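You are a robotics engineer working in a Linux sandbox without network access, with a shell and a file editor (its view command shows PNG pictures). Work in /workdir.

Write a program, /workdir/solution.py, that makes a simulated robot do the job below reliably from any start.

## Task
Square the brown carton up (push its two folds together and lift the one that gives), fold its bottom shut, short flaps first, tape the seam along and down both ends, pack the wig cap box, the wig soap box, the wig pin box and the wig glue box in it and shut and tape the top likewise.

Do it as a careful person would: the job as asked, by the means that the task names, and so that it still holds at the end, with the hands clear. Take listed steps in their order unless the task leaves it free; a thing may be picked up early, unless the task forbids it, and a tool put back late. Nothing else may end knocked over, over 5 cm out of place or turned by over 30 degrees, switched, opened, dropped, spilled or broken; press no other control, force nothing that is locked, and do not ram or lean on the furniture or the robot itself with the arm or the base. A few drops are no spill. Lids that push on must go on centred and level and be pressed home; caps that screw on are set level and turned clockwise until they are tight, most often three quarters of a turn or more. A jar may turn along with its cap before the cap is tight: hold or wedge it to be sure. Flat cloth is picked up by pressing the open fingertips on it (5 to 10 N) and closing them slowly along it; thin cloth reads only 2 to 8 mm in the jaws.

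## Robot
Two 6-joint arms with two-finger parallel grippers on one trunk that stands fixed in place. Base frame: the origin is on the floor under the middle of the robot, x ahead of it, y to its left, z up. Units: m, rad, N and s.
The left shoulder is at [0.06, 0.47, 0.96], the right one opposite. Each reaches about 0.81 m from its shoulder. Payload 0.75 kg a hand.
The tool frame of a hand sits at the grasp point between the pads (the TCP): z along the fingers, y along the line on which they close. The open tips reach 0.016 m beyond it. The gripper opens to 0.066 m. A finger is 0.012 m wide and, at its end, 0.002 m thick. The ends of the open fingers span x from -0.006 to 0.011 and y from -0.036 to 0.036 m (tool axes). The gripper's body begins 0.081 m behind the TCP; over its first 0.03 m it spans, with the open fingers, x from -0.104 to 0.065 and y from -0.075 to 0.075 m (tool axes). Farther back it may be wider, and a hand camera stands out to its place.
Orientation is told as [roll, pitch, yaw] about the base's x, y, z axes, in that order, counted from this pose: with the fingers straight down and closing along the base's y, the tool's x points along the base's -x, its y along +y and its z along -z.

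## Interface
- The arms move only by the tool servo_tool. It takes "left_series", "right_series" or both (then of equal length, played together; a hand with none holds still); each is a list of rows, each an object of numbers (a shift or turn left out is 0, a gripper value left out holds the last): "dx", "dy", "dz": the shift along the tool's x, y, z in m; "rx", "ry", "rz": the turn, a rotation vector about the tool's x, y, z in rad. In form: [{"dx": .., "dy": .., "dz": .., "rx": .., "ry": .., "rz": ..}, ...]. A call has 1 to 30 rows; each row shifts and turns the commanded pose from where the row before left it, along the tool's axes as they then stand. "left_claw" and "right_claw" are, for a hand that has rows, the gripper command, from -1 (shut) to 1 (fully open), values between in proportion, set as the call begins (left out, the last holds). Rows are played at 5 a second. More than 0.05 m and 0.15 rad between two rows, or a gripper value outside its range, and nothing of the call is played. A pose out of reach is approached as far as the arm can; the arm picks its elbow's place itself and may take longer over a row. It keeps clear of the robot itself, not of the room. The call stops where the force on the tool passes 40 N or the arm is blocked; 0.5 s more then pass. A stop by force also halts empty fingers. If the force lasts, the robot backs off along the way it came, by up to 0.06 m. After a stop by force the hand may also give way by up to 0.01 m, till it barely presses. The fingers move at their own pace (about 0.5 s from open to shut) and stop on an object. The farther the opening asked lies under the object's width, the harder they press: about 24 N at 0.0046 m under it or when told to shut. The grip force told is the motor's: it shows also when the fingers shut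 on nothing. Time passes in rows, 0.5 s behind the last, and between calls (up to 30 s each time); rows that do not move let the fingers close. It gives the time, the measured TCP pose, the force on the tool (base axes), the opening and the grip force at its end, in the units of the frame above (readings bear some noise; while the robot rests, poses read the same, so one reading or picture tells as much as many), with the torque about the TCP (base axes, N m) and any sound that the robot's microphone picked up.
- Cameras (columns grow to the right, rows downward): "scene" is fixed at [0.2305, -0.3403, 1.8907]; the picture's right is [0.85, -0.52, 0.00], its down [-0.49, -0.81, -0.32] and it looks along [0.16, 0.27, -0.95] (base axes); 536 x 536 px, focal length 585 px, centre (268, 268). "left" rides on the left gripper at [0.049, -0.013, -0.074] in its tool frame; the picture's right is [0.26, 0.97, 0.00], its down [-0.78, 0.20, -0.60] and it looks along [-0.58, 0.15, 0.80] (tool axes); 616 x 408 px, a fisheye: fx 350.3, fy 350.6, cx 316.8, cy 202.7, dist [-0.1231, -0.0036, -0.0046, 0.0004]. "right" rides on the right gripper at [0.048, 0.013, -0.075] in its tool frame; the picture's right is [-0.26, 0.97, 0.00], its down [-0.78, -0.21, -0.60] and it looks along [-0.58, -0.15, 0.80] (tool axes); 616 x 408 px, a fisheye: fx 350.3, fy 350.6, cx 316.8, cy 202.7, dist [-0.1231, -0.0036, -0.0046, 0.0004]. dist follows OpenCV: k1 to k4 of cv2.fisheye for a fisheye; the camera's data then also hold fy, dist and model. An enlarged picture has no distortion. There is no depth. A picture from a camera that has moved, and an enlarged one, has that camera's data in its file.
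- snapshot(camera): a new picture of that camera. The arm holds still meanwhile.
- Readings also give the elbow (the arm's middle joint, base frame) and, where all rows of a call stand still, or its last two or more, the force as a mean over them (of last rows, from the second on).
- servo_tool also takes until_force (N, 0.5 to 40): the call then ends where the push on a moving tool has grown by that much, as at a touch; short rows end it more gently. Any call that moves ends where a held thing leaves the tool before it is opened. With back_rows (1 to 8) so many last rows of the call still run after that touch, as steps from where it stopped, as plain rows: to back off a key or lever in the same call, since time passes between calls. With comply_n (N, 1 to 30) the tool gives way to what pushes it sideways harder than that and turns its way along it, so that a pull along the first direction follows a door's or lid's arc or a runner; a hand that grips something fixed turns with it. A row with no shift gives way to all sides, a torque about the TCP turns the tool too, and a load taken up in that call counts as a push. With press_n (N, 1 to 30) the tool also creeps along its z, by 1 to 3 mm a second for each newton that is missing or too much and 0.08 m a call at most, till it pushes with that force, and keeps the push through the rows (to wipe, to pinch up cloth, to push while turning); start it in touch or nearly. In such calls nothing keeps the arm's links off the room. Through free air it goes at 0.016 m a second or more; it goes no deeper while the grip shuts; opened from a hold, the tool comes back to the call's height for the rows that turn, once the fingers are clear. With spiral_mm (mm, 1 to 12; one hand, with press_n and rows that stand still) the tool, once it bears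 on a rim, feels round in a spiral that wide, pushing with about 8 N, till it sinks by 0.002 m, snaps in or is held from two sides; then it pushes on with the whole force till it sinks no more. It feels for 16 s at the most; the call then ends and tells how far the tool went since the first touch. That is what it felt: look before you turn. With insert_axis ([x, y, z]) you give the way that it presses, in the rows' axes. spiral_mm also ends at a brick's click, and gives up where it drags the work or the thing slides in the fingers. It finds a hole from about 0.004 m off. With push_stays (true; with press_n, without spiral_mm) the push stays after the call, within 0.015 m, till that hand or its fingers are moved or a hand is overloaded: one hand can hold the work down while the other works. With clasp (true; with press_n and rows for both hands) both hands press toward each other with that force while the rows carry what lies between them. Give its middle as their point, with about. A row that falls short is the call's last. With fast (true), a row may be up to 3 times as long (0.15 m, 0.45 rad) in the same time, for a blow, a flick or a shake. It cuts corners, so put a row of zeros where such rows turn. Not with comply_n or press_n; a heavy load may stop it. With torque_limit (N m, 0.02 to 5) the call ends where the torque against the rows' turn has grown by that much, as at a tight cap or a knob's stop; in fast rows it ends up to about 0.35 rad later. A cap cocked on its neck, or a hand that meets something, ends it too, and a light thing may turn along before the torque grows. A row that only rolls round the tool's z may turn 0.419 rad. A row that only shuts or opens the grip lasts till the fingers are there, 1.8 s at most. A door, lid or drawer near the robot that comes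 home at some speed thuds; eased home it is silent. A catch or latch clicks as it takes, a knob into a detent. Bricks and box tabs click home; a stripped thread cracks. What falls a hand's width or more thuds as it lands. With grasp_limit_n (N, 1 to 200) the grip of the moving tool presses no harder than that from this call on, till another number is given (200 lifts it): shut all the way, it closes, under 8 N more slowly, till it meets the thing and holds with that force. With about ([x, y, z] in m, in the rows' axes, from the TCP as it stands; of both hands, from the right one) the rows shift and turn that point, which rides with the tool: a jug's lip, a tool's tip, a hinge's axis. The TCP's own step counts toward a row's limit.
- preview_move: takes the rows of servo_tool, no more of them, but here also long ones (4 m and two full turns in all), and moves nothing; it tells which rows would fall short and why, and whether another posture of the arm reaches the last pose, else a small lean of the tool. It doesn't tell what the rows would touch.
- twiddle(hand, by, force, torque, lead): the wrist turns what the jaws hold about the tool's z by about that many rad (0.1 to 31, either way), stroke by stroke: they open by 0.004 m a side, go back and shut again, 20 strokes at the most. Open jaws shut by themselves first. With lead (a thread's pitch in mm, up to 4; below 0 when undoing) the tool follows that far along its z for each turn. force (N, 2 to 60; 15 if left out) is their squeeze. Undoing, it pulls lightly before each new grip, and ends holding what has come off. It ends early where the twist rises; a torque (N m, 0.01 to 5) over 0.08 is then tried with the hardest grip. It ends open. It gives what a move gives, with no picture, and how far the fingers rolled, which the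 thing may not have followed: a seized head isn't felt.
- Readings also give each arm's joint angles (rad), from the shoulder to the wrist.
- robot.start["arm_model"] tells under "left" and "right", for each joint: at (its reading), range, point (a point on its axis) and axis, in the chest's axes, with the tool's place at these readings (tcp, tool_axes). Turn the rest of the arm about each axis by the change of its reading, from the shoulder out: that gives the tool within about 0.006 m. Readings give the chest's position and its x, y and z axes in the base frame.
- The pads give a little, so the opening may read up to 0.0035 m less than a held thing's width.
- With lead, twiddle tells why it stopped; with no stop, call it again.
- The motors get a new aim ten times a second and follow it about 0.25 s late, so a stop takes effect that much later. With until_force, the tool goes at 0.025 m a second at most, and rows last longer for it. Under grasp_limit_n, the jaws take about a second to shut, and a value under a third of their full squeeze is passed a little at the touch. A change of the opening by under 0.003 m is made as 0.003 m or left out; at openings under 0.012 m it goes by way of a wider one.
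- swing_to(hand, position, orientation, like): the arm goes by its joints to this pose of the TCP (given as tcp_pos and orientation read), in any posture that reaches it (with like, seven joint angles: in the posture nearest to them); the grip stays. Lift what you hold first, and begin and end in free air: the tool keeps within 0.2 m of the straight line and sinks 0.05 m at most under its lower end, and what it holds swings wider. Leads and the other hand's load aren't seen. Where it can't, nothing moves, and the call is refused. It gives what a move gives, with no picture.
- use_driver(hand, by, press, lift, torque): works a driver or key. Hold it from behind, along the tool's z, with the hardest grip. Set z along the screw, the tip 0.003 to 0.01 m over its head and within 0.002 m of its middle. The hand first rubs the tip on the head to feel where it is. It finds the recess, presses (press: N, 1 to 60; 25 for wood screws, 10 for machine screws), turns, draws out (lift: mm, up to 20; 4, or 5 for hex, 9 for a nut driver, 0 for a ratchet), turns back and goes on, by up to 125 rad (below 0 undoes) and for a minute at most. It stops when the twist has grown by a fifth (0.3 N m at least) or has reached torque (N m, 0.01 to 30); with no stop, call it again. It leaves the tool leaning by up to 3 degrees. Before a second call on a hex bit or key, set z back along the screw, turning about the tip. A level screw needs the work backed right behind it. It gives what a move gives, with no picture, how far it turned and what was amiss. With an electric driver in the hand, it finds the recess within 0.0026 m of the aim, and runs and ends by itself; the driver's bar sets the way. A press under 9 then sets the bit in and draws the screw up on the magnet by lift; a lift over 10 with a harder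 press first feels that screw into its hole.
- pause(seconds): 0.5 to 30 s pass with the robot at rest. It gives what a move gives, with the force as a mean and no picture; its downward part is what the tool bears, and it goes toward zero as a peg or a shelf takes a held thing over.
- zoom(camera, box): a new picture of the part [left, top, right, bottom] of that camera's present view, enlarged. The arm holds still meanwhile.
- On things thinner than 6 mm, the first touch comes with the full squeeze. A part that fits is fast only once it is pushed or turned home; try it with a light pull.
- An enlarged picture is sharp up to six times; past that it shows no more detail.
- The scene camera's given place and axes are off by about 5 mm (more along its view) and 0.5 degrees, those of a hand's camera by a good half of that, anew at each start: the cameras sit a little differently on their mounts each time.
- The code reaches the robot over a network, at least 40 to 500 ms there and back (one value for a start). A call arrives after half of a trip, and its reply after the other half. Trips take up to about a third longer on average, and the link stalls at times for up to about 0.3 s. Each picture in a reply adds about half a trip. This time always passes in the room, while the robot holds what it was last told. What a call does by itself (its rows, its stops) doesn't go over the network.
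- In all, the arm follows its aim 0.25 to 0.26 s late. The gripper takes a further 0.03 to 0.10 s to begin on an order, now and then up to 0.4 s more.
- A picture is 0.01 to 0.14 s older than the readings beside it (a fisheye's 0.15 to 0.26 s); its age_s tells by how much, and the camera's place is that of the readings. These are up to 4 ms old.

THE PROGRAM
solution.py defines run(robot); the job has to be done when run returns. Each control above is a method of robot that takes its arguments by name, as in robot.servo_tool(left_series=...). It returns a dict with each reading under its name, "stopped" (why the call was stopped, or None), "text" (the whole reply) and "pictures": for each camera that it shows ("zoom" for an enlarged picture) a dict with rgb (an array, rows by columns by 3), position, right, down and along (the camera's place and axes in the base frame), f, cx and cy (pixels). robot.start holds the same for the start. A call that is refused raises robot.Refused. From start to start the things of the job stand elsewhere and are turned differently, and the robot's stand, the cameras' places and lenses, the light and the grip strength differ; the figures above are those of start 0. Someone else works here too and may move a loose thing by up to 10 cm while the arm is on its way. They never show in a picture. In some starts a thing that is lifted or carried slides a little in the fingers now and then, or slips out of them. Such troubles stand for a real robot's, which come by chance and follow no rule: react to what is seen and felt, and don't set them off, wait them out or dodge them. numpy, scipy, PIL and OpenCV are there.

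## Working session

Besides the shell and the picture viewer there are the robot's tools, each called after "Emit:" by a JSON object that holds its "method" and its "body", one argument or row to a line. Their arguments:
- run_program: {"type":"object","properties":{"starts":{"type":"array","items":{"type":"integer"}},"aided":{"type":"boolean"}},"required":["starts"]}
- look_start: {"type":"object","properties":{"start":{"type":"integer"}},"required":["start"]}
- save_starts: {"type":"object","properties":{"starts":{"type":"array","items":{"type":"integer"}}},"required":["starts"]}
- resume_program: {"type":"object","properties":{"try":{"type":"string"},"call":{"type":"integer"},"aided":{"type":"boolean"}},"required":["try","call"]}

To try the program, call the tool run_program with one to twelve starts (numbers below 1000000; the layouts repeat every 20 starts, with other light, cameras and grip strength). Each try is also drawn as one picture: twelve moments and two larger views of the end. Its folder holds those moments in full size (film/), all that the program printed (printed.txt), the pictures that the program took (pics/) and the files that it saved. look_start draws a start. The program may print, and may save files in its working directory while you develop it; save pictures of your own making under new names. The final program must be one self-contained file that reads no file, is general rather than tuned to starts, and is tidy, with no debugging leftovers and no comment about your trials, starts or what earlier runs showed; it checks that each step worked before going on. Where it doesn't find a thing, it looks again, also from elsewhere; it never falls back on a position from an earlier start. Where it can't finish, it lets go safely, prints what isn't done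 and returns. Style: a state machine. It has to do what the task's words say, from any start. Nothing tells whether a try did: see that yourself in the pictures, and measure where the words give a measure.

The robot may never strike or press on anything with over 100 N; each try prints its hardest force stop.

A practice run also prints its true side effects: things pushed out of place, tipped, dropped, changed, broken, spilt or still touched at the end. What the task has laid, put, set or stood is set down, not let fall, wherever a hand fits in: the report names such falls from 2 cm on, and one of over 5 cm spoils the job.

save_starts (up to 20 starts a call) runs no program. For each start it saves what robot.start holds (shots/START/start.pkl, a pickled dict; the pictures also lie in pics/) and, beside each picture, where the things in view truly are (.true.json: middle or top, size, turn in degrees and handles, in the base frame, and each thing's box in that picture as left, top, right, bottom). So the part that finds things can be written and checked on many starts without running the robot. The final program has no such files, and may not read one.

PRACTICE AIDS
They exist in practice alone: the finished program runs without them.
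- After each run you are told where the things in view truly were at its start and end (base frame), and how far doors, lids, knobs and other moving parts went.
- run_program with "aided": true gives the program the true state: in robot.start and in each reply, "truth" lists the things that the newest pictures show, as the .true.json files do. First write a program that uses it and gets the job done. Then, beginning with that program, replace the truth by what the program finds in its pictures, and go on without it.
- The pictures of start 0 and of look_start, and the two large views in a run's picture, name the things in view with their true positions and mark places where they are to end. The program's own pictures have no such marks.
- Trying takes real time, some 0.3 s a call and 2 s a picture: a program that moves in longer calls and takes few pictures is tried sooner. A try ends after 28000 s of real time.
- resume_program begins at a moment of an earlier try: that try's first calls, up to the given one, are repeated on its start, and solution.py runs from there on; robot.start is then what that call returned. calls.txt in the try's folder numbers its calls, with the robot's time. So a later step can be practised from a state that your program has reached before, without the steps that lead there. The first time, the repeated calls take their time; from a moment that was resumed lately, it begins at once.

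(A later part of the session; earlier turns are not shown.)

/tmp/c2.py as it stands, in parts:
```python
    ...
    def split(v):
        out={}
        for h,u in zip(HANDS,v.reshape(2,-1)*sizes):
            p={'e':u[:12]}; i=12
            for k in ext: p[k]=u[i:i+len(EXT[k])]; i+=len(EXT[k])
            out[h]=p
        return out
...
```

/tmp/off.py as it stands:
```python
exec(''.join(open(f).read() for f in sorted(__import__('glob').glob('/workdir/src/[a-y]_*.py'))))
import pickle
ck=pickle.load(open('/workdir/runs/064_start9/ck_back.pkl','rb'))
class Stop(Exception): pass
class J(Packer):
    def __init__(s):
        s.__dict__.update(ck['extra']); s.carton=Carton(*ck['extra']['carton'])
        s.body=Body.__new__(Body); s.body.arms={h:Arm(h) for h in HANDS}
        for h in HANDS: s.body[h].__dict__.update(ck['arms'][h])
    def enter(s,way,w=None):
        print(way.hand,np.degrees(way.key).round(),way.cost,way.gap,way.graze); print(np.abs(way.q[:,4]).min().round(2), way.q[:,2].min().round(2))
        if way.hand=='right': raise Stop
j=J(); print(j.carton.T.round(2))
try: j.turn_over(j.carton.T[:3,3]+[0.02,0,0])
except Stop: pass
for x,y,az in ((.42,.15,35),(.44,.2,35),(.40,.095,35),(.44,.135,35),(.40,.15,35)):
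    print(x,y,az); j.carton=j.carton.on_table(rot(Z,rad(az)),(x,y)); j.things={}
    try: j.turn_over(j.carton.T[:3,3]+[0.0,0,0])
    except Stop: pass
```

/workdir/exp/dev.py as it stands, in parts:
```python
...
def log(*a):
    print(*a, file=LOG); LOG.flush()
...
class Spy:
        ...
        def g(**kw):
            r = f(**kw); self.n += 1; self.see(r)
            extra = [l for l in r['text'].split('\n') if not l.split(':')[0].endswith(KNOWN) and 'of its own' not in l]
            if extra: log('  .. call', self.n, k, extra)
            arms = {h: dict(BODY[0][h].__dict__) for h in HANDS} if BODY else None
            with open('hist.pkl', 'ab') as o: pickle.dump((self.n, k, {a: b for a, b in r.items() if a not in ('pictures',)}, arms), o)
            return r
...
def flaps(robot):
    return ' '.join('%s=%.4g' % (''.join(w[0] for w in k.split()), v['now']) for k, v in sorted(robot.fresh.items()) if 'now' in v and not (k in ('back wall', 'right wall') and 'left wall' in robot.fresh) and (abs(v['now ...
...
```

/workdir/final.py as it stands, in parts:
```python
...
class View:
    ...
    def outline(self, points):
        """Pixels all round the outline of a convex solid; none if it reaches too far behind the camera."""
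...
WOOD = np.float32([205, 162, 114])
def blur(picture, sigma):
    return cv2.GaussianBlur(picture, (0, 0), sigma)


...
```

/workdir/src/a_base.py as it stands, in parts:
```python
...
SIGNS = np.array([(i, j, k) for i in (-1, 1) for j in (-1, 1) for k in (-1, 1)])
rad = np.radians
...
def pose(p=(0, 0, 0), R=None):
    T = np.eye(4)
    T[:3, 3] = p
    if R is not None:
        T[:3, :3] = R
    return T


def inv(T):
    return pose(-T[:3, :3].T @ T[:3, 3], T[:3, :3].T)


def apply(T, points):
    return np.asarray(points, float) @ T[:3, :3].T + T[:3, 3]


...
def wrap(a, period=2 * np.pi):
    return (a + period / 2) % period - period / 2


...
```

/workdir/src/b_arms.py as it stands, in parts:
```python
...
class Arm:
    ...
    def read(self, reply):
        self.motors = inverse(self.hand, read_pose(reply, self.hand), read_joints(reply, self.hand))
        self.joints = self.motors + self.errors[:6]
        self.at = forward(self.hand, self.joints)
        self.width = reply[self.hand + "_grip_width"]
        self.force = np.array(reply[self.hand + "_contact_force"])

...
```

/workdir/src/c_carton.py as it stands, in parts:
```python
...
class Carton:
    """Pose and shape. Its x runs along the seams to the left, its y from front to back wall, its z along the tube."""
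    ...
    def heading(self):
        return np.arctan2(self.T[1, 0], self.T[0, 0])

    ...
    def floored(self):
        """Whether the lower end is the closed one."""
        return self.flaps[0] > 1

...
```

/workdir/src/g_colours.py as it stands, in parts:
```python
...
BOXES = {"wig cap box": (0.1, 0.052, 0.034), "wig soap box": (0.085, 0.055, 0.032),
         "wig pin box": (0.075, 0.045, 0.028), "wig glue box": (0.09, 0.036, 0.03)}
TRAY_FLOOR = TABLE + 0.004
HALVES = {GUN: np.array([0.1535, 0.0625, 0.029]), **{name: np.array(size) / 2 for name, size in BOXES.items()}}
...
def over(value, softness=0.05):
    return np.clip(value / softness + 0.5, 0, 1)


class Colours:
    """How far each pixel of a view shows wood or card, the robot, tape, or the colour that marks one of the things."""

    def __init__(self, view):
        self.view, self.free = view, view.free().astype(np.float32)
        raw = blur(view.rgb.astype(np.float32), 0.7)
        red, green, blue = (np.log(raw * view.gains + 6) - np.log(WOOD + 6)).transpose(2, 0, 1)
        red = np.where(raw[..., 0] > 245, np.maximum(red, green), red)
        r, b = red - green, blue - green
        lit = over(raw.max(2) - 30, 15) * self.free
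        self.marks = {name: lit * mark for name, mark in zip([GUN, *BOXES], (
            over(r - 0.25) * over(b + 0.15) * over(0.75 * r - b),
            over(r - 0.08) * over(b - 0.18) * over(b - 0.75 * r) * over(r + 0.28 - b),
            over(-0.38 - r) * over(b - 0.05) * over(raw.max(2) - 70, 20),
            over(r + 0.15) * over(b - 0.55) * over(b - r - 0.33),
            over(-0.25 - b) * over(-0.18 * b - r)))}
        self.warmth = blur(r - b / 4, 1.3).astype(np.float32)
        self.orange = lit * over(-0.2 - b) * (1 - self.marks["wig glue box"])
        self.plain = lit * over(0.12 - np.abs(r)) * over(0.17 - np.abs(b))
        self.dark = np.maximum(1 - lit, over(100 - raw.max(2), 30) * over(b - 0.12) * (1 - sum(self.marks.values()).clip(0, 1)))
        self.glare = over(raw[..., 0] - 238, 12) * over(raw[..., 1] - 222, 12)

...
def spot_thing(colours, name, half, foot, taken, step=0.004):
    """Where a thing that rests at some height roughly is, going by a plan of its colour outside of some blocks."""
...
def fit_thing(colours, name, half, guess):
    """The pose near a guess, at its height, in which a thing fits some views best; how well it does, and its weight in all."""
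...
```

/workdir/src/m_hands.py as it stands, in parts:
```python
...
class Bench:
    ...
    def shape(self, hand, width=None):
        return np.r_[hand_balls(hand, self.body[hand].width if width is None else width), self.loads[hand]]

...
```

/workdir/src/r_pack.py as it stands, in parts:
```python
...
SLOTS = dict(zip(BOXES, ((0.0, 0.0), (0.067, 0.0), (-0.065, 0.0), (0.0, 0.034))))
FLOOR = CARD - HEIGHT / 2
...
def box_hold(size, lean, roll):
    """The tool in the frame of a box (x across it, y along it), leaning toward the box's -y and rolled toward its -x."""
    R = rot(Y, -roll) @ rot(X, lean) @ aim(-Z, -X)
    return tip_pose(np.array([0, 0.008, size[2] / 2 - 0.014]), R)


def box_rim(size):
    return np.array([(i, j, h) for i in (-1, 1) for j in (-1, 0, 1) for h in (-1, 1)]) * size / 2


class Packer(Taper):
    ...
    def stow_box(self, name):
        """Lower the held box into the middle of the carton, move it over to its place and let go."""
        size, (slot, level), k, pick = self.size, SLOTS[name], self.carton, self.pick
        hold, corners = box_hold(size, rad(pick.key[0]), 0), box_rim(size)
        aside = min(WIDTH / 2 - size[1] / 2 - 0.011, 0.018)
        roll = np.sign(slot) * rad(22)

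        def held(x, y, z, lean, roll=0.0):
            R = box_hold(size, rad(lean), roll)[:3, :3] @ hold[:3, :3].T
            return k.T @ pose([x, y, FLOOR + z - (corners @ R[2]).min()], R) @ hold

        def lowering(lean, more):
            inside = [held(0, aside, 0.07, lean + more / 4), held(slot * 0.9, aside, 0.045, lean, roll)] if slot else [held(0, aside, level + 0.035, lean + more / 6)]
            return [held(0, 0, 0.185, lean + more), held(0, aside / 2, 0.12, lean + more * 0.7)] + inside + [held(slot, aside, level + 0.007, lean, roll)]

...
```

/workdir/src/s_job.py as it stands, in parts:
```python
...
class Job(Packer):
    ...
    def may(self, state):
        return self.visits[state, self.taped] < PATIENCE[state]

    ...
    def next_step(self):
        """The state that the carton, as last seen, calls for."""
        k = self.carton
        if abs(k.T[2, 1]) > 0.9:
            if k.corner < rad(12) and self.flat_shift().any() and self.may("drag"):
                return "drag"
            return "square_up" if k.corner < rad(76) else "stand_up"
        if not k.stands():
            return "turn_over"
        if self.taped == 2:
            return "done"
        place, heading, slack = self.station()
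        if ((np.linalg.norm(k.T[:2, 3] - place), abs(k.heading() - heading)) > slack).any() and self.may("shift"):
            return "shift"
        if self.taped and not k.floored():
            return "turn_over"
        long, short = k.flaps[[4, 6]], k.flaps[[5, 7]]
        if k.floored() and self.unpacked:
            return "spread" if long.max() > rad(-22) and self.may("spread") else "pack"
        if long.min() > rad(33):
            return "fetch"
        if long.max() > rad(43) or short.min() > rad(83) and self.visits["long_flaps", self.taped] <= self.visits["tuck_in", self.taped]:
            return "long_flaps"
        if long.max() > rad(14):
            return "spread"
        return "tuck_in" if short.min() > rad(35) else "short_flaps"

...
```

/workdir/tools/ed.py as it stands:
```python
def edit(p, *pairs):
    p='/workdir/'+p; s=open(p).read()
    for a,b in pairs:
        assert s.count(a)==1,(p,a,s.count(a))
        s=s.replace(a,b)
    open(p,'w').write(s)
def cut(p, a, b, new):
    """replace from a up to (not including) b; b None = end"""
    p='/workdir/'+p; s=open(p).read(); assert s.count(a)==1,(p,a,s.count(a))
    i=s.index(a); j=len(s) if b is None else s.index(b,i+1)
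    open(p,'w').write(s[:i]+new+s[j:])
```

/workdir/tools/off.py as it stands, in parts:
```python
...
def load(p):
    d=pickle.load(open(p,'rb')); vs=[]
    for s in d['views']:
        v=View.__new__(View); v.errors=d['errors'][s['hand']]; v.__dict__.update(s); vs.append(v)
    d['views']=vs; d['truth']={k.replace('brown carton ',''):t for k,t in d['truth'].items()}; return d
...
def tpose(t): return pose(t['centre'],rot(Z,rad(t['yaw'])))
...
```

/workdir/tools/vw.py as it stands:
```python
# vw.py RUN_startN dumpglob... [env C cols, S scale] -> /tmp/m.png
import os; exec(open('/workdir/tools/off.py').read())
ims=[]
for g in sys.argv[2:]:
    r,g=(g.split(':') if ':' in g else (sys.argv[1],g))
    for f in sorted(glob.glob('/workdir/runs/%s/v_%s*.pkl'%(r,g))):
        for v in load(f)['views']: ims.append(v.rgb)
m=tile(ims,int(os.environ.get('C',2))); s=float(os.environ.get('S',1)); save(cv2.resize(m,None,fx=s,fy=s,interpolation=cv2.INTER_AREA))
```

```bash
cd /workdir && python3 tools/vw.py 100_start34 519_look 680_look 465_look; python3 - <<'E'
exec(open('/workdir/tools/off.py').read())
for r in ['100_start34','100_start21','100_start25','100_start28','100_start30','100_start37','096_start0','096_start12']:
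    fs=sorted(glob.glob('/workdir/runs/%s/v_*_look.pkl'%r))
    best=None
    for f in fs:
        d=load(f); k=Carton(*d['carton'])
        if k.floored() and abs(k.flaps[5])<.2 and 'wig glue box' in d['truth']:
            best=(f,d,k)
    f,d,k=best
    print(r,f[-12:],' | '.join('%s %s y%.0f t%s'%(n[4:-4],(apply(inv(k.T),d['truth'][n]['centre'])*1000-[0,0,FLOOR*1000]).round(),d['truth'][n]['yaw']-np.degrees(k.heading()),d['truth'][n].get('tilt')) for n in BOXES))
E
```

```text
100_start34 488_look.pkl cap [-2. 17. 16.] y-91 t0 | soap [68. 18. 18.] y-88 t0 | pin [-72.  17.  16.] y-87 t0 | glue [-6. 21. 48.] y-90 t0
100_start21 452_look.pkl cap [-2. 13. 16.] y-90 t0 | soap [70. 17. 18.] y-88 t0 | pin [-79.  19.  16.] y-89 t0 | glue [-4. 23. 48.] y-89 t0
100_start25 436_look.pkl cap [-1. 14. 16.] y-91 t0 | soap [72. 16. 18.] y-88 t0 | pin [-70.  16.  16.] y-89 t0 | glue [-4. 19. 48.] y-89 t0
100_start28 490_look.pkl cap [-1. 12. 16.] y-91 t0 | soap [70. 11. 18.] y-94 t0 | pin [-71.  15.  16.] y-87 t0 | glue [-7. 14. 48.] y-89 t0
100_start30 443_look.pkl cap [ 2.  2. 16.] y-90 t0 | soap [68. 12. 19.] y-94 t1 | pin [-68.  12.  17.] y-89 t1 | glue [-3. 14. 48.] y-88 t0
100_start37 439_look.pkl cap [-7. 12. 16.] y90 t0 | soap [69. 16. 18.] y-89 t0 | pin [-75.  17.  16.] y-88 t0 | glue [-8. 21. 48.] y-89 t0
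096_start0 483_look.pkl cap [-3. 12. 16.] y90 t0 | soap [70. 17. 18.] y-88 t0 | pin [-74.  17.  16.] y-88 t0 | glue [-3. 25. 48.] y-91 t0
096_start12 435_look.pkl cap [-2. 12. 16.] y-91 t0 | soap [67. 17. 18.] y-89 t0 | pin [-72.  17.  16.] y-89 t0 | glue [-4. 22. 48.] y-89 t0
```

```bash
cd /workdir && cat > /tmp/t5.py <<'E'
import glob,re
for lg in sorted(glob.glob('/workdir/runs/09[6-9]_start*/log.txt')+glob.glob('/workdir/runs/1*_start*/log.txt')):
    L=open(lg).read().split('\n'); r=lg.split('/')[-2]; st=None; out=[]
    for l in L:
        if l.startswith('STATE'):
            prev,st=st,l.split()[1]
        if st=='tuck_in' and '] held' in l and 'true' in l: f=l.split(' fl ')[-1].split(','); out.append('\n    held %s,%s'%(f[1],f[3]))
        if st=='look' and prev=='tuck_in' and 'SEEN' in l and 'true' in l: f=l.split(' fl ')[-1].split(','); g=l.split(' fl ')[1].split()[0].split(','); out.append('rest %s,%s seen %s,%s'%(f[1],f[3],g[1],g[3]))
        if st=='long_flaps' and 'folded' in l and 'true' in l: out.append('[%s]'%l.split(' fl ')[-1])
        if st=='long_flaps' and 'TROUBLE' in l: out.append('TROUBLE')
    print(r,*out)
E
python3 /tmp/t5.py
```

```text
096_start0 
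    held 150,131 rest 91,79 seen 91,77 
    held 147,132 rest 91,80 seen 92,78 
    held 147,152 rest 92,92 seen 93,92 [2,92,90,92] [90,92,90,92] 
    held 141,146 rest 85,89 seen 81,87 [-9,90,90,90] [90,90,90,90]
096_start1 
    held 148,146 rest 90,88 seen 93,85 [1,90,90,90] [90,90,90,90] 
    held 140,139 rest 85,84 seen 91,86 [-1,90,88,90] [90,90,88,90] [51,90,90,90] [90,90,90,90]
096_start10 
    held 150,147 rest 98,98 seen 96,97 [-8,91,90,90] [90,91,90,90] 
    held 141,146 rest 93,93 seen 93,92 TROUBLE 
    held 141,147 rest 93,93 seen 94,90 TROUBLE TROUBLE 
    held 141,146 rest 91,92 seen 91,91 TROUBLE
096_start12 
    held 153,143 rest 97,98 seen 97,97 [1,93,90,90] [90,93,90,91] 
    held 141,145 rest 86,88 seen 86,90 [-13,90,90,90] [90,90,90,90]
096_start3 
    held 147,131 rest 89,79 seen 91,78 
    held 146,133 rest 90,91 seen 91,92 TROUBLE 
    held 153,133 rest 93,80 seen 96,79
096_start5 
    held 132,139 rest 80,82 seen 81,83 [20,81,11,82] TROUBLE 
    held 143,141 rest 88,89 seen 89,90 [9,90,90,90] [90,90,90,90] TROUBLE
096_start6 
    held 148,148 rest 90,90 seen 94,88 [-6,90,90,90] [90,90,90,90]
096_start9 
    held 147,150 rest 89,91 seen 92,89 [1,90,90,91] [90,91,90,91]
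097_start9
098_start9
099_start9
100_start21 
    held 146,138 rest 94,95 seen 96,96 [2,90,90,90] [90,90,90,90] 
    held 141,146 rest 86,89 seen 86,84 [-10,90,90,90] [90,90,90,90]
100_start23
100_start25 
    held 149,152 rest 90,93 seen 90,91 [2,90,90,92] [90,91,90,92] 
    held 141,146 rest 86,89 seen 81,90 
    held 141,146 rest 86,89 seen 84,90 [-8,90,90,90] [90,90,90,90]
100_start26 
    held 150,152 rest 91,92 seen 93,92 [-5,91,90,92] [90,91,90,92]
100_start28 
    held 146,152 rest 89,92 seen 90,92 [2,90,90,92] [90,91,90,92] 
    held 141,146 rest 85,89 seen 85,89 [-12,90,90,90] [90,90,90,90]
100_start30 
    held 155,145 rest 94,88 seen 92,87 [-8,94,90,90] [91,94,90,93] 
    held 141,146 rest 85,89 seen 81,81 
    held 141,146 rest 86,89 seen 84,87 [-8,90,90,90] [90,90,90,90]
100_start34 
    held 150,140 rest 95,94 seen 98,93 [-6,91,90,90] [90,91,90,90] 
    held 141,146 rest 86,89 seen 81,89 
    held 141,146 rest 86,89 seen 80,89 
    held 141,146 rest 86,89 seen 80,90
100_start37 
    held 150,149 rest 98,98 seen 100,97 [2,92,90,90] [90,92,90,90] 
    held 141,146 rest 85,89 seen 84,85 [-8,90,90,90] [90,90,90,90]
```

```bash
cd /workdir && for r in 26 30 28 21; do echo == $r; grep -A40 "STATE pack" runs/100_start$r/log.txt | grep "\] \(lifted\|in\|low\|let go\) \|right (.*cost\|TROUBLE" | sed 's/L m [-0-9,]* w[0-9]* //; s/\[ .*//; s/\[-.*//' | cut -c1-140 | awk '!s[$0]++' | grep -v "right ([0-9], [0-9]*) cost" | head -24; done
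```

```text
== 26
    right (34, -22) cost 5.1 gap 19 graze inf 
  [366 t688] lifted R m -2,0,0 w55 |  in carton -172,-160,25 in tool 13,1,16 yaw -91.0 tilt 5
    right (18, 8) cost 6.8 gap 7 graze inf 
  [369 t695] in R m 1,-1,-2 w55 |  in carton 1,9,13 in tool 13,0,15 yaw -85.0 tilt 22
  [370 t697] low R m 1,1,-1 w55 |  in carton 2,11,-13 in tool 13,-1,15 yaw -86.0 tilt 22
  [371 t698] let go R m 1,1,-1 w66 |  in carton 5,8,-31 in tool 21,-3,31 yaw -86.0 tilt 0
    right (34, -8) cost 2.1 gap 21 graze inf 
  [391 t724] lifted R m -2,0,-3 w57 |  in carton -82,-162,26 in tool 8,2,12 yaw -89.0 tilt 1
    right (18, 8) cost 6.8 gap 8 graze inf 
  [394 t731] in R m -2,-1,-3 w55 |  in carton 58,16,30 in tool 9,1,13 yaw -91.0 tilt 29
  [395 t732] low R m 0,0,-2 w55 |  in carton 68,16,-7 in tool 10,0,13 yaw -91.0 tilt 30
  [396 t734] let go R m 2,-1,-1 w66 |  in carton 70,11,-29 in tool 20,7,33 yaw -89.0 tilt 0
    right (34, 0) cost 1.6 gap 24 graze inf 
    TROUBLE the wig pin box has been moved
== 30
    right (34, -15) cost 3.3 gap 21 graze inf 
  [332 t680] lifted R m -1,1,0 w55 |  in carton -163,-159,30 in tool 12,-1,10 yaw -96.0 tilt 0
    right (18, 8) cost 3.9 gap 7 graze inf 
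  [335 t686] in R m 0,-1,-1 w55 |  in carton -1,9,17 in tool 12,1,12 yaw -84.0 tilt 20
  [336 t688] low R m 0,-1,-1 w55 |  in carton -1,9,-10 in tool 12,1,12 yaw -84.0 tilt 21
  [337 t689] let go R m 1,1,-1 w66 |  in carton 2,3,-31 in tool 27,0,29 yaw -84.0 tilt 0
    right (34, 0) cost 2.0 gap 27 graze inf 
  [357 t716] lifted R m -1,1,-3 w55 |  in carton -78,-175,27 in tool 11,0,9 yaw -95.0 tilt 0
    right (18, 8) cost 3.7 gap 8 graze inf 
  [361 t724] in R m 0,-2,-3 w55 |  in carton 58,13,32 in tool 11,1,11 yaw -90.0 tilt 26
  [362 t725] low R m 0,-1,-3 w55 |  in carton 64,14,-6 in tool 10,2,11 yaw -90.0 tilt 27
  [363 t727] let go R m 2,0,-1 w66 |  in carton 68,12,-27 in tool 19,9,30 yaw -88.0 tilt 2
    right (26, 0) cost 0.9 gap 17 graze inf 
  [383 t755] lifted R m 1,-1,0 w44 |  in carton 5,-188,29 in tool 8,1,9 yaw -93.0 tilt 0
    right (18, 0) cost 2.7 gap 8 graze inf 
  [387 t763] in R m 0,0,-1 w44 |  in carton -59,15,27 in tool 9,1,9 yaw -81.0 tilt 23
  [388 t764] low R m -1,-1,-2 w44 |  in carton -66,15,-12 in tool 9,1,9 yaw -81.0 tilt 23
  [389 t766] let go R m -3,0,-2 w56 |  in carton -69,13,-29 in tool 17,-4,23 yaw -83.0 tilt 2
    right (26, 0) cost 0.5 gap 30 graze inf 
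  [408 t792] lifted R m 1,-1,-1 w35 |  in carton 77,-202,28 in tool 9,0,11 yaw -92.0 tilt 1
    right (22, 0) cost 0.5 gap 16 graze inf 
  [412 t799] in R m -1,-1,-2 w35 |  in carton -3,13,42 in tool 10,1,9 yaw -84.0 tilt 4
  [413 t801] low R m -3,0,-3 w35 |  in carton -4,15,13 in tool 9,2,9 yaw -83.0 tilt 4
  [414 t802] let go R m -2,0,-4 w47 |  in carton -4,14,1 in tool 14,2,19 yaw -83.0 tilt 0
== 28
    right (18, 0) cost 0.6 gap 23 graze inf 
  [372 t675] lifted R m 1,-1,-1 w51 |  in carton -64,-211,30 in tool 6,9,15 yaw -79.0 tilt 0
    right (14, 8) cost 1.3 gap 10 graze inf 
  [376 t682] in R m 0,-1,-1 w51 |  in carton -9,13,8 in tool 8,8,15 yaw -85.0 tilt 2
  [377 t683] low R m 0,-1,-1 w51 |  in carton -9,14,-18 in tool 8,8,14 yaw -85.0 tilt 4
  [378 t684] let go R m 1,1,-1 w63 |  in carton -8,14,-31 in tool 12,9,27 yaw -86.0 tilt 0
    right (26, 0) cost 0.6 gap 35 graze inf 
  [398 t708] lifted R m -2,2,-2 w55 |  in carton 18,-201,28 in tool 7,8,12 yaw -77.0 tilt 0
    right (14, 8) cost 2.2 gap 10 graze inf 
  [402 t716] in R m -2,-2,-4 w55 |  in carton 50,16,30 in tool 8,7,9 yaw -89.0 tilt 25
  [403 t717] low R m 0,-1,-1 w55 |  in carton 59,16,-5 in tool 8,7,9 yaw -90.0 tilt 25
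  [404 t718] let go R m 2,0,0 w66 |  in carton 64,12,-29 in tool 18,13,31 yaw -89.0 tilt 0
    right (26, 0) cost 0.7 gap 23 graze inf 
  [424 t742] lifted R m 2,-1,0 w44 |  in carton 103,-190,27 in tool 5,9,12 yaw -76.0 tilt 1
    right (18, 0) cost 3.3 gap 6 graze inf 
  [427 t750] in R m 1,-1,-1 w44 |  in carton -64,18,25 in tool 6,7,14 yaw -82.0 tilt 23
  [428 t751] low R m -2,-1,0 w44 |  in carton -74,18,-12 in tool 7,8,14 yaw -82.0 tilt 23
  [429 t752] let go R m -3,-1,-1 w56 |  in carton -78,17,-31 in tool 13,3,31 yaw -82.0 tilt 0
    right (18, 8) cost 2.4 gap 17 graze inf 
  [456 t784] lifted R m -1,2,-2 w36 |  in carton 172,-182,28 in tool 10,9,10 yaw -74.0 tilt 0
    right (22, 0) cost 0.4 gap 16 graze inf 
  [459 t791] in R m -1,1,-1 w36 |  in carton -9,15,42 in tool 11,8,10 yaw -85.0 tilt 9
  [460 t792] low R m -2,0,-1 w36 |  in carton -10,14,15 in tool 11,8,10 yaw -85.0 tilt 9
  [461 t793] let go R m -2,0,-2 w48 |  in carton -14,15,1 in tool 14,11,22 yaw -85.0 tilt 0
== 21
    right (18, -15) cost 1.9 gap 25 graze inf 
  [332 t714] lifted R m -1,2,-3 w54 |  in carton -173,-255,27 in tool 9,1,16 yaw -91.0 tilt 1
    right (14, 8) cost 1.5 gap 10 graze inf 
  [336 t722] in R m 0,0,-1 w53 |  in carton 0,14,7 in tool 8,0,16 yaw -86.0 tilt 9
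  [337 t724] low R m 0,0,-1 w53 |  in carton 0,14,-21 in tool 8,0,17 yaw -85.0 tilt 10
  [338 t725] let go R m 0,1,-2 w65 |  in carton 2,13,-31 in tool 13,-2,25 yaw -85.0 tilt 0
    right (18, 0) cost 0.6 gap 71 graze inf 
  [358 t755] lifted R m 0,2,-2 w55 |  in carton -86,-259,28 in tool 8,1,13 yaw -88.0 tilt 1
    right (14, 8) cost 1.6 gap 10 graze inf 
  [361 t762] in R m 0,-1,-3 w55 |  in carton 59,16,22 in tool 9,1,16 yaw -86.0 tilt 22
  [362 t764] low R m -1,-1,-2 w55 |  in carton 66,16,-16 in tool 10,1,17 yaw -86.0 tilt 22
  [363 t765] let go R m 2,-1,0 w66 |  in carton 69,16,-29 in tool 14,6,30 yaw -84.0 tilt 0
    right (18, 0) cost 0.2 gap 75 graze inf 
  [382 t795] lifted R m 2,-1,0 w44 |  in carton -3,-262,26 in tool 5,2,15 yaw -87.0 tilt 1
    right (18, 0) cost 3.6 gap 6 graze inf 
  [385 t802] in R m 0,1,0 w44 |  in carton -64,22,10 in tool 8,2,25 yaw -87.0 tilt 22
  [386 t804] low R m -2,0,4 w44 |  in carton -73,20,-24 in tool 10,1,25 yaw -86.0 tilt 21
  [387 t805] let go R m -3,0,2 w56 |  in carton -80,20,-31 in tool 12,5,31 yaw -86.0 tilt 0
    right (18, 0) cost 0.2 gap 78 graze inf 
  [406 t835] lifted R m 2,-2,1 w35 |  in carton 68,-266,31 in tool 5,2,13 yaw -86.0 tilt 1
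    right (22, 0) cost 0.5 gap 16 graze inf 
  [409 t842] in R m -2,-1,-1 w35 |  in carton -5,19,35 in tool 7,2,19 yaw -86.0 tilt 5
  [410 t843] low R m -3,0,-1 w35 |  in carton -4,20,7 in tool 7,1,20 yaw -85.0 tilt 5
  [411 t845] let go R m -4,0,-3 w47 |  in carton -4,22,1 in tool 7,0,23 yaw -85.0 tilt 0
```

```bash
cd /workdir && cat > /tmp/e.py <<'E'
exec(open('/workdir/tools/ed.py').read())
edit('src/r_pack.py',("""        \"\"\"Lower the held box into the middle of the carton, move it over to its place and let go.\"\"\"
        size, (slot, level), k, pick = self.size, SLOTS[name], self.carton, self.pick
        hold, corners = box_hold(size, rad(pick.key[0]), 0), box_rim(size)
""","""        \"\"\"Lower the held box into the middle of the carton, move it over to its place and let go once it has swung level there.\"\"\"
        size, (slot, level), k, pick = self.size, SLOTS[name], self.carton, self.pick
"""),
("""        def held(x, y, z, lean, roll=0.0):
            R = box_hold(size, rad(lean), roll)[:3, :3] @ hold[:3, :3].T
            return k.T @ pose([x, y, FLOOR + z - (corners @ R[2]).min()], R) @ hold
""","""        def held(x, y, z, lean, roll=0.0, swung=False):
            hold = box_hold(size, rad(lean if swung else pick.key[0]), 0)
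            R = box_hold(size, rad(lean), roll)[:3, :3] @ hold[:3, :3].T
            return k.T @ pose([x, y, FLOOR + z - (box_rim(size) @ R[2]).min()], R) @ hold
"""),
("[held(slot, aside, level + 0.007, lean, roll)]","[held(slot, aside, level + 0.004, lean, roll, True)]"))
edit('src/s_job.py',("""        if long.max() > rad(43) or short.min() > rad(83) and self.visits["long_flaps", self.taped] <= self.visits["tuck_in", self.taped]:
            return "long_flaps"
""","""        tucks, folds = self.visits["tuck_in", self.taped], self.visits["long_flaps", self.taped]
        level = short.min() > rad(83 if tucks < 2 else 74)
        if long.max() > rad(43) or level and (folds <= tucks or not self.may("tuck_in")):
            return "long_flaps"
"""))
E
python3 /tmp/e.py; cat tools/bf.py; python3 tools/bf.py 2>&1 | tail -40
```

```text
# statistics of box fits on dumped views
exec(open('/workdir/tools/off.py').read())
from collections import defaultdict
D=[]
for p in sorted(glob.glob('/workdir/runs/%s_*/v_[0-9]*.pkl'%(sys.argv[1] if len(sys.argv)>1 else '1[0-9][0-9]'))):
    if not p.endswith(('cap.pkl','soap.pkl','pin.pkl','glue.pkl')): continue
    d=load(p); name=d['name_']; t=d['truth'].get(name)
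    if not t or name not in d['fresh'] or t['centre'][2]>0.77 or abs(t['centre'][1])<0.08 or t['centre'][1]>0: continue
    D.append((p[14:-4],name,Colours(d['views'][0]),tpose(t),d['views'][0].T[2,3]<0.93))
def stats(tag):
    S=defaultdict(list)
    for p,name,c,T,close in D:
        F,q,w=fit_thing([c],name,HALVES[name],T); m=inv(T)@F; a=np.degrees(wrap(np.arctan2(m[1,0],m[0,0]),np.pi))
        S[name,close].append((m[0,3]*1000,m[1,3]*1000,a,q,covered([Cover(c,name)],name,T,HALVES[name])[0]/w,p))
    print(tag)
    for k in sorted(S):
        A=np.array([s[:5] for s in S[k]]); print('  ',k,len(A),'max|along,across,turn|',np.abs(A[:,:3]).max(0).round(1),'rms',np.sqrt((A[:,:3]**2).mean(0)).round(1),'minq %.2f minratio %.2f'%(A[:,3].min(),A[:,4].min()))
if __name__=='__main__': stats('now')
/workdir/tools/bf.py:14: RuntimeWarning: divide by zero encountered in scalar divide
  S[name,close].append((m[0,3]*1000,m[1,3]*1000,a,q,covered([Cover(c,name)],name,T,HALVES[name])[0]/w,p))
now
   ('wig cap box', np.False_) 7 max|along,across,turn| [4.1 9.9 1. ] rms [2.1 4.  0.6] minq 0.46 minratio 0.68
   ('wig cap box', np.True_) 7 max|along,across,turn| [4.6 7.7 1.5] rms [2.1 3.2 0.7] minq 0.26 minratio 0.74
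   ('wig glue box', np.False_) 8 max|along,across,turn| [21.2 36.7 30. ] rms [ 7.7 13.8 10.6] minq -0.03 minratio -inf
   ('wig glue box', np.True_) 6 max|along,across,turn| [30.   7.5  1.5] rms [12.7  3.3  0.7] minq 0.23 minratio -0.37
   ('wig pin box', np.False_) 10 max|along,across,turn| [5.1 9.4 2. ] rms [2.2 3.7 1.2] minq 0.46 minratio 0.44
   ('wig pin box', np.True_) 10 max|along,across,turn| [5.  8.2 1. ] rms [2.2 2.8 0.7] minq 0.49 minratio 0.49
   ('wig soap box', np.False_) 9 max|along,across,turn| [3.1 8.9 1. ] rms [1.3 3.3 0.5] minq 0.68 minratio 0.71
   ('wig soap box', np.True_) 8 max|along,across,turn| [4.6 7.8 0.5] rms [2.1 3.  0.3] minq 0.58 minratio 0.68
```

```bash
cd /workdir && cat > /tmp/b3.py <<'E'
__name__='x'; exec(open('/workdir/tools/bf.py').read())
for p,name,c,T,close in D:
    if 'glue' not in name: continue
    d=load('/workdir/runs/'+p+'.pkl'); F,q,w=fit_thing([c],name,HALVES[name],T); m=inv(T)@F; m2=inv(T)@d['T']
    print(p,close,(m[:2,3]*1000).round(),'q%.2f'%q,'logged',(m2[:2,3]*1000).round(),(T[:3,3]*1000).round())
E
python3 /tmp/b3.py 2>/dev/null; grep -n "FOUND wig glue" runs/100_start*/log.txt | cut -c1-140
```

```text
100_start21/v_398_glue False [2. 0.] q0.63 logged [2. 0.] [ 473. -256.  759.]
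100_start21/v_403_glue True [ 3. -1.] q0.39 logged [ 3. -1.] [ 473. -256.  759.]
100_start25/v_394_glue False [-1.  2.] q0.41 logged [-1.  3.] [ 582. -256.  759.]
100_start25/v_399_glue True [-3.  2.] q0.69 logged [-3.  2.] [ 582. -256.  759.]
100_start28/v_440_glue False [1. 8.] q-0.03 logged [1. 8.] [ 571. -167.  759.]
100_start28/v_444_glue False [-21.  37.] q0.00 logged [ 377. -537.] [ 571. -167.  759.]
100_start28/v_448_glue False [-1.  9.] q0.49 logged [-1.  9.] [ 571. -167.  759.]
100_start28/v_453_glue True [30.  8.] q0.23 logged [8. 7.] [ 571. -167.  759.]
100_start30/v_400_glue False [-4.  2.] q0.71 logged [-4.  2.] [ 482. -197.  759.]
100_start30/v_405_glue True [-7.  1.] q0.39 logged [-7.  1.] [ 482. -197.  759.]
100_start34/v_432_glue False [ 0. -1.] q0.57 logged [ 0. -1.] [ 618. -236.  759.]
100_start34/v_438_glue True [-2. -1.] q0.62 logged [-2. -1.] [ 618. -236.  759.]
100_start37/v_397_glue False [-1.  1.] q0.70 logged [-1.  1.] [ 467. -274.  759.]
100_start37/v_402_glue True [-2.  1.] q0.66 logged [-2.  1.] [ 467. -274.  759.]
runs/100_start21/log.txt:7:  FOUND wig glue box 474,-257,759 y95 q0.59 | true 473,-256,759 y-86.0 t0
runs/100_start21/log.txt:300:  FOUND wig glue box 474,-257,759 y94 q0.63 | true 473,-256,759 y-86.0 t0
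runs/100_start21/log.txt:303:  FOUND wig glue box 473,-259,759 y94 q0.39 | true 473,-256,759 y-86.0 t0
runs/100_start21/log.txt:316:  FOUND wig glue box 310,19,793 y94 q0.08 | true 380,25,793 y-85.0 t0
runs/100_start21/log.txt:319:  FOUND wig glue box 150,-670,759 y30 q0.00 | true 380,25,793 y-85.0 t0
runs/100_start21/log.txt:322:  FOUND wig glue box 150,-670,759 y30 q0.00 | true 380,25,793 y-85.0 t0
runs/100_start21/log.txt:325:  FOUND wig glue box 150,-670,759 y30 q0.00 | true 380,25,793 y-85.0 t0
runs/100_start23/log.txt:7:  FOUND wig glue box 620,-86,759 y92 q0.59 | true 626,-86,759 y-87.0 t0
runs/100_start25/log.txt:7:  FOUND wig glue box 585,-254,759 y89 q0.43 | true 582,-256,759 y-90.0 t0
runs/100_start25/log.txt:302:  FOUND wig glue box 585,-255,759 y90 q0.41 | true 582,-256,759 y-90.0 t0
runs/100_start25/log.txt:305:  FOUND wig glue box 584,-253,759 y90 q0.69 | true 582,-256,759 y-90.0 t0
runs/100_start25/log.txt:318:  FOUND wig glue box 381,15,793 y95 q0.16 | true 380,16,793 y-85.0 t0
runs/100_start26/log.txt:7:  FOUND wig glue box 461,-105,759 y94 q0.42 | true 459,-107,759 y-86.0 t0
runs/100_start28/log.txt:7:  FOUND wig glue box 579,-165,759 y104 q0.34 | true 571,-167,759 y-75.0 t0
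runs/100_start28/log.txt:332:  FOUND wig glue box 579,-166,759 y104 q-0.03 | true 571,-167,759 y-75.0 t0
runs/100_start28/log.txt:335:  FOUND wig glue box 150,-670,759 y30 q0.00 | true 571,-167,759 y-75.0 t0
runs/100_start28/log.txt:338:  FOUND wig glue box 580,-164,759 y105 q0.49 | true 571,-167,759 y-75.0 t0
runs/100_start28/log.txt:341:  FOUND wig glue box 580,-172,759 y105 q0.19 | true 571,-167,759 y-75.0 t0
runs/100_start28/log.txt:354:  FOUND wig glue box 381,11,793 y88 q0.15 | true 369,12,793 y-85.0 t0
runs/100_start30/log.txt:7:  FOUND wig glue box 484,-194,759 y88 q0.41 | true 482,-197,759 y-92.0 t0
runs/100_start30/log.txt:301:  FOUND wig glue box 484,-193,759 y88 q0.71 | true 482,-197,759 y-92.0 t0
runs/100_start30/log.txt:304:  FOUND wig glue box 484,-190,759 y90 q0.39 | true 482,-197,759 y-92.0 t0
runs/100_start30/log.txt:317:  FOUND wig glue box 385,-6,793 y98 q0.29 | true 381,9,793 y-83.0 t0
runs/100_start34/log.txt:7:  FOUND wig glue box 617,-235,759 y95 q0.44 | true 618,-236,759 y-84.0 t0
runs/100_start34/log.txt:325:  FOUND wig glue box 617,-236,759 y96 q0.57 | true 618,-236,759 y-84.0 t0
runs/100_start34/log.txt:328:  FOUND wig glue box 617,-234,759 y96 q0.62 | true 618,-236,759 y-84.0 t0
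runs/100_start34/log.txt:341:  FOUND wig glue box 320,19,793 y102 q-0.01 | true 383,26,793 y-86.0 t0
runs/100_start34/log.txt:344:  FOUND wig glue box 150,-670,759 y30 q0.00 | true 383,26,793 y-86.0 t0
runs/100_start34/log.txt:347:  FOUND wig glue box 150,-670,759 y30 q0.00 | true 383,26,793 y-86.0 t0
runs/100_start34/log.txt:350:  FOUND wig glue box 150,-670,759 y30 q0.00 | true 383,26,793 y-86.0 t0
runs/100_start37/log.txt:7:  FOUND wig glue box 468,-273,759 y83 q0.49 | true 467,-274,759 y-97.0 t0
runs/100_start37/log.txt:299:  FOUND wig glue box 469,-273,759 y82 q0.70 | true 467,-274,759 y-97.0 t0
runs/100_start37/log.txt:302:  FOUND wig glue box 468,-272,759 y82 q0.66 | true 467,-274,759 y-97.0 t0
runs/100_start37/log.txt:315:  FOUND wig glue box 382,7,793 y93 q0.17 | true 379,21,793 y-86.0 t0
```

```bash
cd /workdir && ls runs/100_start34/v_*glue* runs/100_start21/v_*glue* runs/100_start28/v_*glue* | cut -d/ -f2,3 | tr '\n' ' '; C=3 S=0.8 python3 tools/vw.py 100_start28 440_glue 453_glue 46[0-9]_glue 100_start34:45[0-1]_glue 100_start21:41[5-6]_glue 100_start30:405_glue
```

```text
100_start21/v_398_glue.pkl 100_start21/v_403_glue.pkl 100_start21/v_416_glue.pkl 100_start21/v_420_glue.pkl 100_start21/v_424_glue.pkl 100_start21/v_428_glue.pkl 100_start28/v_440_glue.pkl 100_start28/v_444_glue.pkl 100_start28/v_448_glue.pkl 100_start28/v_453_glue.pkl 100_start28/v_466_glue.pkl 100_start34/v_432_glue.pkl 100_start34/v_438_glue.pkl 100_start34/v_451_glue.pkl 100_start34/v_455_glue.pkl 100_start34/v_459_glue.pkl 100_start34/v_463_glue.pkl 
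```

View /tmp/m.png

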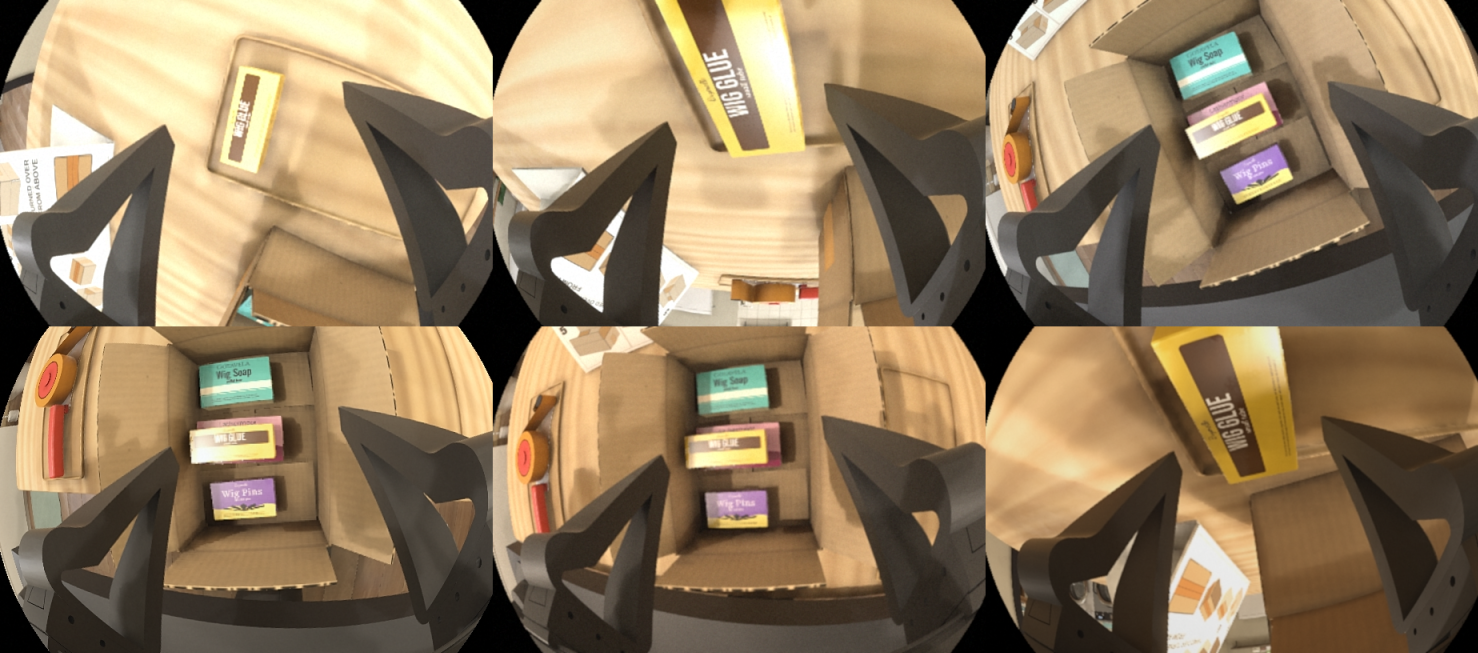

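```bash
cd /workdir && cat > /tmp/b4.py <<'E'
exec(open('/workdir/tools/off.py').read())
IN=[];OUT=[]
for p in sorted(glob.glob('/workdir/runs/1*/v_[0-9]*glue.pkl')+glob.glob('/workdir/runs/096*/v_[0-9]*glue.pkl')):
    d=load(p); name='wig glue box'; t=d['truth'].get(name)
    if name not in d['fresh']: continue
    v=d['views'][0]; c=Colours(v); T=tpose(t); ring=v.outline(apply(T,SIGNS*HALVES[name]))
    if not len(ring): continue
    m=np.zeros(v.rgb.shape[:2],np.uint8); cv2.fillPoly(m,[ring.round().astype(np.int32)],1)
    mi=cv2.erode(m,np.ones((13,13)))>0; mo=(cv2.dilate(m,np.ones((101,101)))>0)&~(cv2.dilate(m,np.ones((31,31)))>0)&(c.free>0)
    raw=blur(v.rgb.astype(np.float32),.7); red,green,blue=(np.log(raw*v.gains+6)-np.log(WOOD+6)).transpose(2,0,1)
    F=np.dstack([raw[...,1],blue-green,red-green,raw[...,0]]); IN.append(F[mi&(c.free>0)]); OUT.append(F[mo])
IN=np.concatenate(IN); OUT=np.concatenate(OUT)
gb=[150,180,200,215,230,240,248,256]; bb=np.r_[-2,np.arange(-.4,.41,.05)]
print('b     ',' '.join('%4d'%(x*100) for x in bb[1:]))
for nm,A in (('in',IN),('out',OUT)):
    H=np.histogram2d(A[:,0],A[:,1],[gb,bb])[0]
    for g,h in zip(gb,H): print(nm.ljust(3),g,' '.join('%4d'%(1000*x/max(h.sum(),1)) for x in h),int(h.sum()))
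E
python3 /tmp/b4.py
```

```text
b       -40  -35  -30  -25  -20  -15  -10   -5    0    4    9   14   19   24   29   34   39
in  150  512   46   31   26   16   13   12   11   11   59   15   45  137   56    2    0    0 33769
in  180  614   75   54   39   24   17   13    9    5    9    6   10   62   56    1    0    0 40013
in  200  469  108   87   70   48   32   29   18   12    6    6    6   39   58    4    0    0 30625
in  215  239  140  172  140   74   41   24   25   18   15    9    7   25   57    6    0    0 31683
in  230  109   91  127  165  135   71   48   38   33   18   23   15   27   72   21    0    0 14731
in  240    2   61  148  144  178  121  102   50   41   42   21    5   12   42   23    0    0 9634
in  248    0    2   12   58   63   20   41   83  101  163  124   93   71   62   92    4    0 16975
out 150    0    0    0    0    0    0    2  141  641  167    0    5   20   12    0    0    1 157268
out 180    0    1    1    2    1    1    1  119  631  173    1    6   38   14    0    0    1 73585
out 200    0    0    0    2    4    3    1   23  547  294    3   11   86   17    0    0    4 28906
out 215    1    0    0    2   14    4    3    0  199  561   52   35   80   41    0    0    0 14523
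out 230   11    7    3    1    9   19    6    0   17  597  169    4  116   34    0    0    0 5464
out 240    0   12   12    7    7   30    6    0    0  346  248    1  263   59    1    0    0 3556
out 248    0    0    1    9    8   31    4    0    0   34  460    5  192  142  108    0    0 4675
```

```bash
cd /workdir && cp src/g_colours.py /tmp/g_old.py && cat > /tmp/e.py <<'E'
exec(open('/workdir/tools/ed.py').read())
edit('src/g_colours.py',("""            over(-0.25 - b) * over(-0.18 * b - r)))}
""","""            filled(over(np.interp(raw[..., 1], (200, 250), (-0.25, -0.03)) - b) * over(0.01 - 0.18 * b - r))))}
"""),
("""class Colours:
""","""def filled(mark):
    \"\"\"A mark with its patches filled in, so that a label counts with the colour round it.\"\"\"
    mark = mark.astype(np.float32)
    for patch in cv2.findContours((mark > 0.6).astype(np.uint8), cv2.RETR_EXTERNAL, cv2.CHAIN_APPROX_SIMPLE)[0]:
        if cv2.contourArea(patch) > 100:
            cv2.fillConvexPoly(mark, cv2.convexHull(patch), 1)
    return mark


class Colours:
"""))
E
cat > /tmp/b5.py <<'E'
exec(open('/workdir/tools/off.py').read())
name='wig glue box'; half=HALVES[name]
for p in sorted(glob.glob('/workdir/runs/1*/v_[0-9]*glue.pkl')+glob.glob('/workdir/runs/09[56]*/v_[0-9]*glue.pkl')):
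    d=load(p); t=d['truth'].get(name); v=d['views'][0]; c=[Colours(v)]; T=tpose(t); close=v.T[2,3]<.93
    foot=TRAY_FLOOR+(.034 if T[2,3]>.78 and v.T[2,3]>1.05 else 0)
    F,q,w=fit_thing(c,name,half,T if close else spot_thing(c,name,half,foot,[])); m=inv(T)@F
    print(p[14:-4],'close' if close else 'IN' if T[2,3]>.78 else 'over',(m[:2,3]*1000).round(),'%.0f q%.2f'%(np.degrees(wrap(np.arctan2(m[1,0],m[0,0]),np.pi)),q))
E
python3 /tmp/b5.py > /tmp/o1.txt 2>/dev/null; python3 /tmp/e.py; python3 /tmp/b5.py 2>/dev/null | cut -d' ' -f3- > /tmp/o2.txt; paste /tmp/o1.txt /tmp/o2.txt | column -t -s$'\t'
```

```text
bash: column: command not found
```

```bash
cd /workdir && paste /tmp/o1.txt /tmp/o2.txt | expand -t 62
```

```text
095_start13/v_526_glue over [  90. -100.] 50 q0.00            [3. 1.] -0 q0.02
095_start13/v_530_glue over [3. 1.] -0 q0.22                  [3. 1.] -0 q0.60
095_start13/v_536_glue close [1. 0.] -1 q0.46                 [1. 0.] -1 q0.72
095_start13/v_549_glue IN [ -8. -36.] -77 q-0.06              [1. 1.] 0 q0.18
095_start13/v_553_glue IN [ 672. -292.] -65 q0.00             [ 672. -292.] -65 q0.00
095_start13/v_557_glue IN [ 672. -292.] -65 q0.00             [ 672. -292.] -65 q0.00
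095_start13/v_561_glue IN [ 672. -292.] -65 q0.00             [ 672. -292.] -65 q0.00
095_start2/v_417_glue over [-6. -5.] 0 q0.46                  [-6. -5.] 0 q0.76
095_start2/v_423_glue close [-12.  -5.] 1 q0.24               [-12.  -5.] 1 q0.48
095_start2/v_436_glue IN [-12. -29.] -86 q0.01                [ -4. -10.] 1 q0.16
095_start2/v_440_glue IN [ 665. -298.] -65 q0.00              [ 665. -298.] -65 q0.00
095_start2/v_444_glue IN [ 665. -298.] -65 q0.00              [ 665. -298.] -65 q0.00
095_start2/v_448_glue IN [ 665. -298.] -65 q0.00              [ 665. -298.] -65 q0.00
096_start0/v_427_glue over [-0.  4.] 0 q0.51                  [-0.  5.] 1 q0.79
096_start0/v_433_glue close [-6.  4.] 1 q0.51                 [-2.  4.] 1 q0.80
096_start0/v_446_glue IN [ -3. -40.] -90 q-0.03               [-1.  3.] 1 q0.17
096_start0/v_450_glue IN [ 684. -268.] -63 q0.00              [ 684. -268.] -63 q0.00
096_start0/v_454_glue IN [ 684. -268.] -63 q0.00              [ 684. -268.] -63 q0.00
096_start0/v_458_glue IN [ 684. -268.] -63 q0.00              [ 684. -268.] -63 q0.00
096_start1/v_397_glue over [2. 0.] 0 q0.66                    [2. 0.] 0 q0.83
096_start1/v_402_glue close [ 3. -1.] 0 q0.44                 [ 3. -1.] 0 q0.69
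096_start1/v_415_glue IN [7. 6.] -10 q0.14                    [8. 4.] -6 q0.30
096_start10/v_419_glue over [-4.  1.] 0 q0.64                 [-4.  1.] 0 q0.81
096_start10/v_425_glue close [-6.  1.] 1 q0.40                [-6.  1.] 1 q0.64
096_start10/v_439_glue IN [1. 1.] -1 q0.13                    [2. 1.] -2 q0.34
096_start12/v_380_glue over [0. 7.] 0 q0.67                   [0. 7.] 0 q0.85
096_start12/v_385_glue close [-1.  6.] 0 q0.68                [-1.  6.] 0 q0.87
096_start12/v_398_glue IN [25.  5.] 5 q0.03                   [7. 3.] 5 q0.14
096_start12/v_402_glue IN [ 671. -285.] -65 q0.00             [ 671. -285.] -65 q0.00
096_start12/v_406_glue IN [ 671. -285.] -65 q0.00             [ 671. -285.] -65 q0.00
096_start12/v_410_glue IN [ 671. -285.] -65 q0.00             [ 671. -285.] -65 q0.00
100_start21/v_398_glue over [2. 0.] 0 q0.63                   [2. 1.] 0 q0.82
100_start21/v_403_glue close [ 3. -1.] 0 q0.39                [ 3. -1.] 0 q0.64
100_start21/v_416_glue IN [ -0. -70.] -1 q0.08                [1. 4.] -5 q0.25
100_start21/v_420_glue IN [ 672. -290.] -65 q0.00             [ 672. -290.] -65 q0.00
100_start21/v_424_glue IN [ 672. -290.] -65 q0.00             [ 672. -290.] -65 q0.00
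100_start21/v_428_glue IN [ 672. -290.] -65 q0.00             [ 672. -290.] -65 q0.00
100_start25/v_394_glue over [-1.  3.] 0 q0.41                 [-1.  3.] 0 q0.86
100_start25/v_399_glue close [-3.  2.] 0 q0.69                [-3.  2.] 0 q0.90
100_start25/v_412_glue IN [2. 1.] 0 q0.16                     [2. 1.] 0 q0.30
100_start28/v_440_glue over [1. 8.] -0 q-0.03                 [1. 8.] -0 q0.03
100_start28/v_444_glue over [ 377. -537.] -75 q0.00           [ 377. -537.] -75 q0.00
100_start28/v_448_glue over [-1.  9.] 0 q0.49                 [-0.  9.] 0 q0.55
100_start28/v_453_glue close [30.  8.] 0 q0.23                [-1.  7.] -1 q0.44
100_start28/v_466_glue IN [ 2. 11.] -7 q0.15                  [ 1. 10.] -5 q0.36
100_start30/v_400_glue over [-4.  2.] 0 q0.71                 [-4.  2.] 1 q0.87
100_start30/v_405_glue close [-7.  1.] 1 q0.39                [-8.  1.] 1 q0.66
100_start30/v_419_glue IN [15.  2.] 1 q0.29                   [15.  1.] 0 q0.45
100_start34/v_432_glue over [ 0. -1.] 0 q0.57                 [ 0. -1.] 0 q0.83
100_start34/v_438_glue close [-2. -1.] 0 q0.62                [-2. -1.] -0 q0.88
100_start34/v_451_glue IN [  3. -63.] 7 q-0.01                [18. -2.] 0 q0.15
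100_start34/v_455_glue IN [ 678. -281.] -64 q0.00             [ 678. -281.] -64 q0.00
100_start34/v_459_glue IN [ 678. -281.] -64 q0.00             [ 678. -281.] -64 q0.00
100_start34/v_463_glue IN [ 678. -281.] -64 q0.00             [ 678. -281.] -64 q0.00
100_start37/v_397_glue over [-1.  1.] -0 q0.70                [-1.  1.] -0 q0.89
100_start37/v_402_glue close [-2.  1.] -1 q0.66               [-2.  1.] -1 q0.88
100_start37/v_415_glue IN [15.  2.] -1 q0.17                  [15.  2.] -0 q0.37
```

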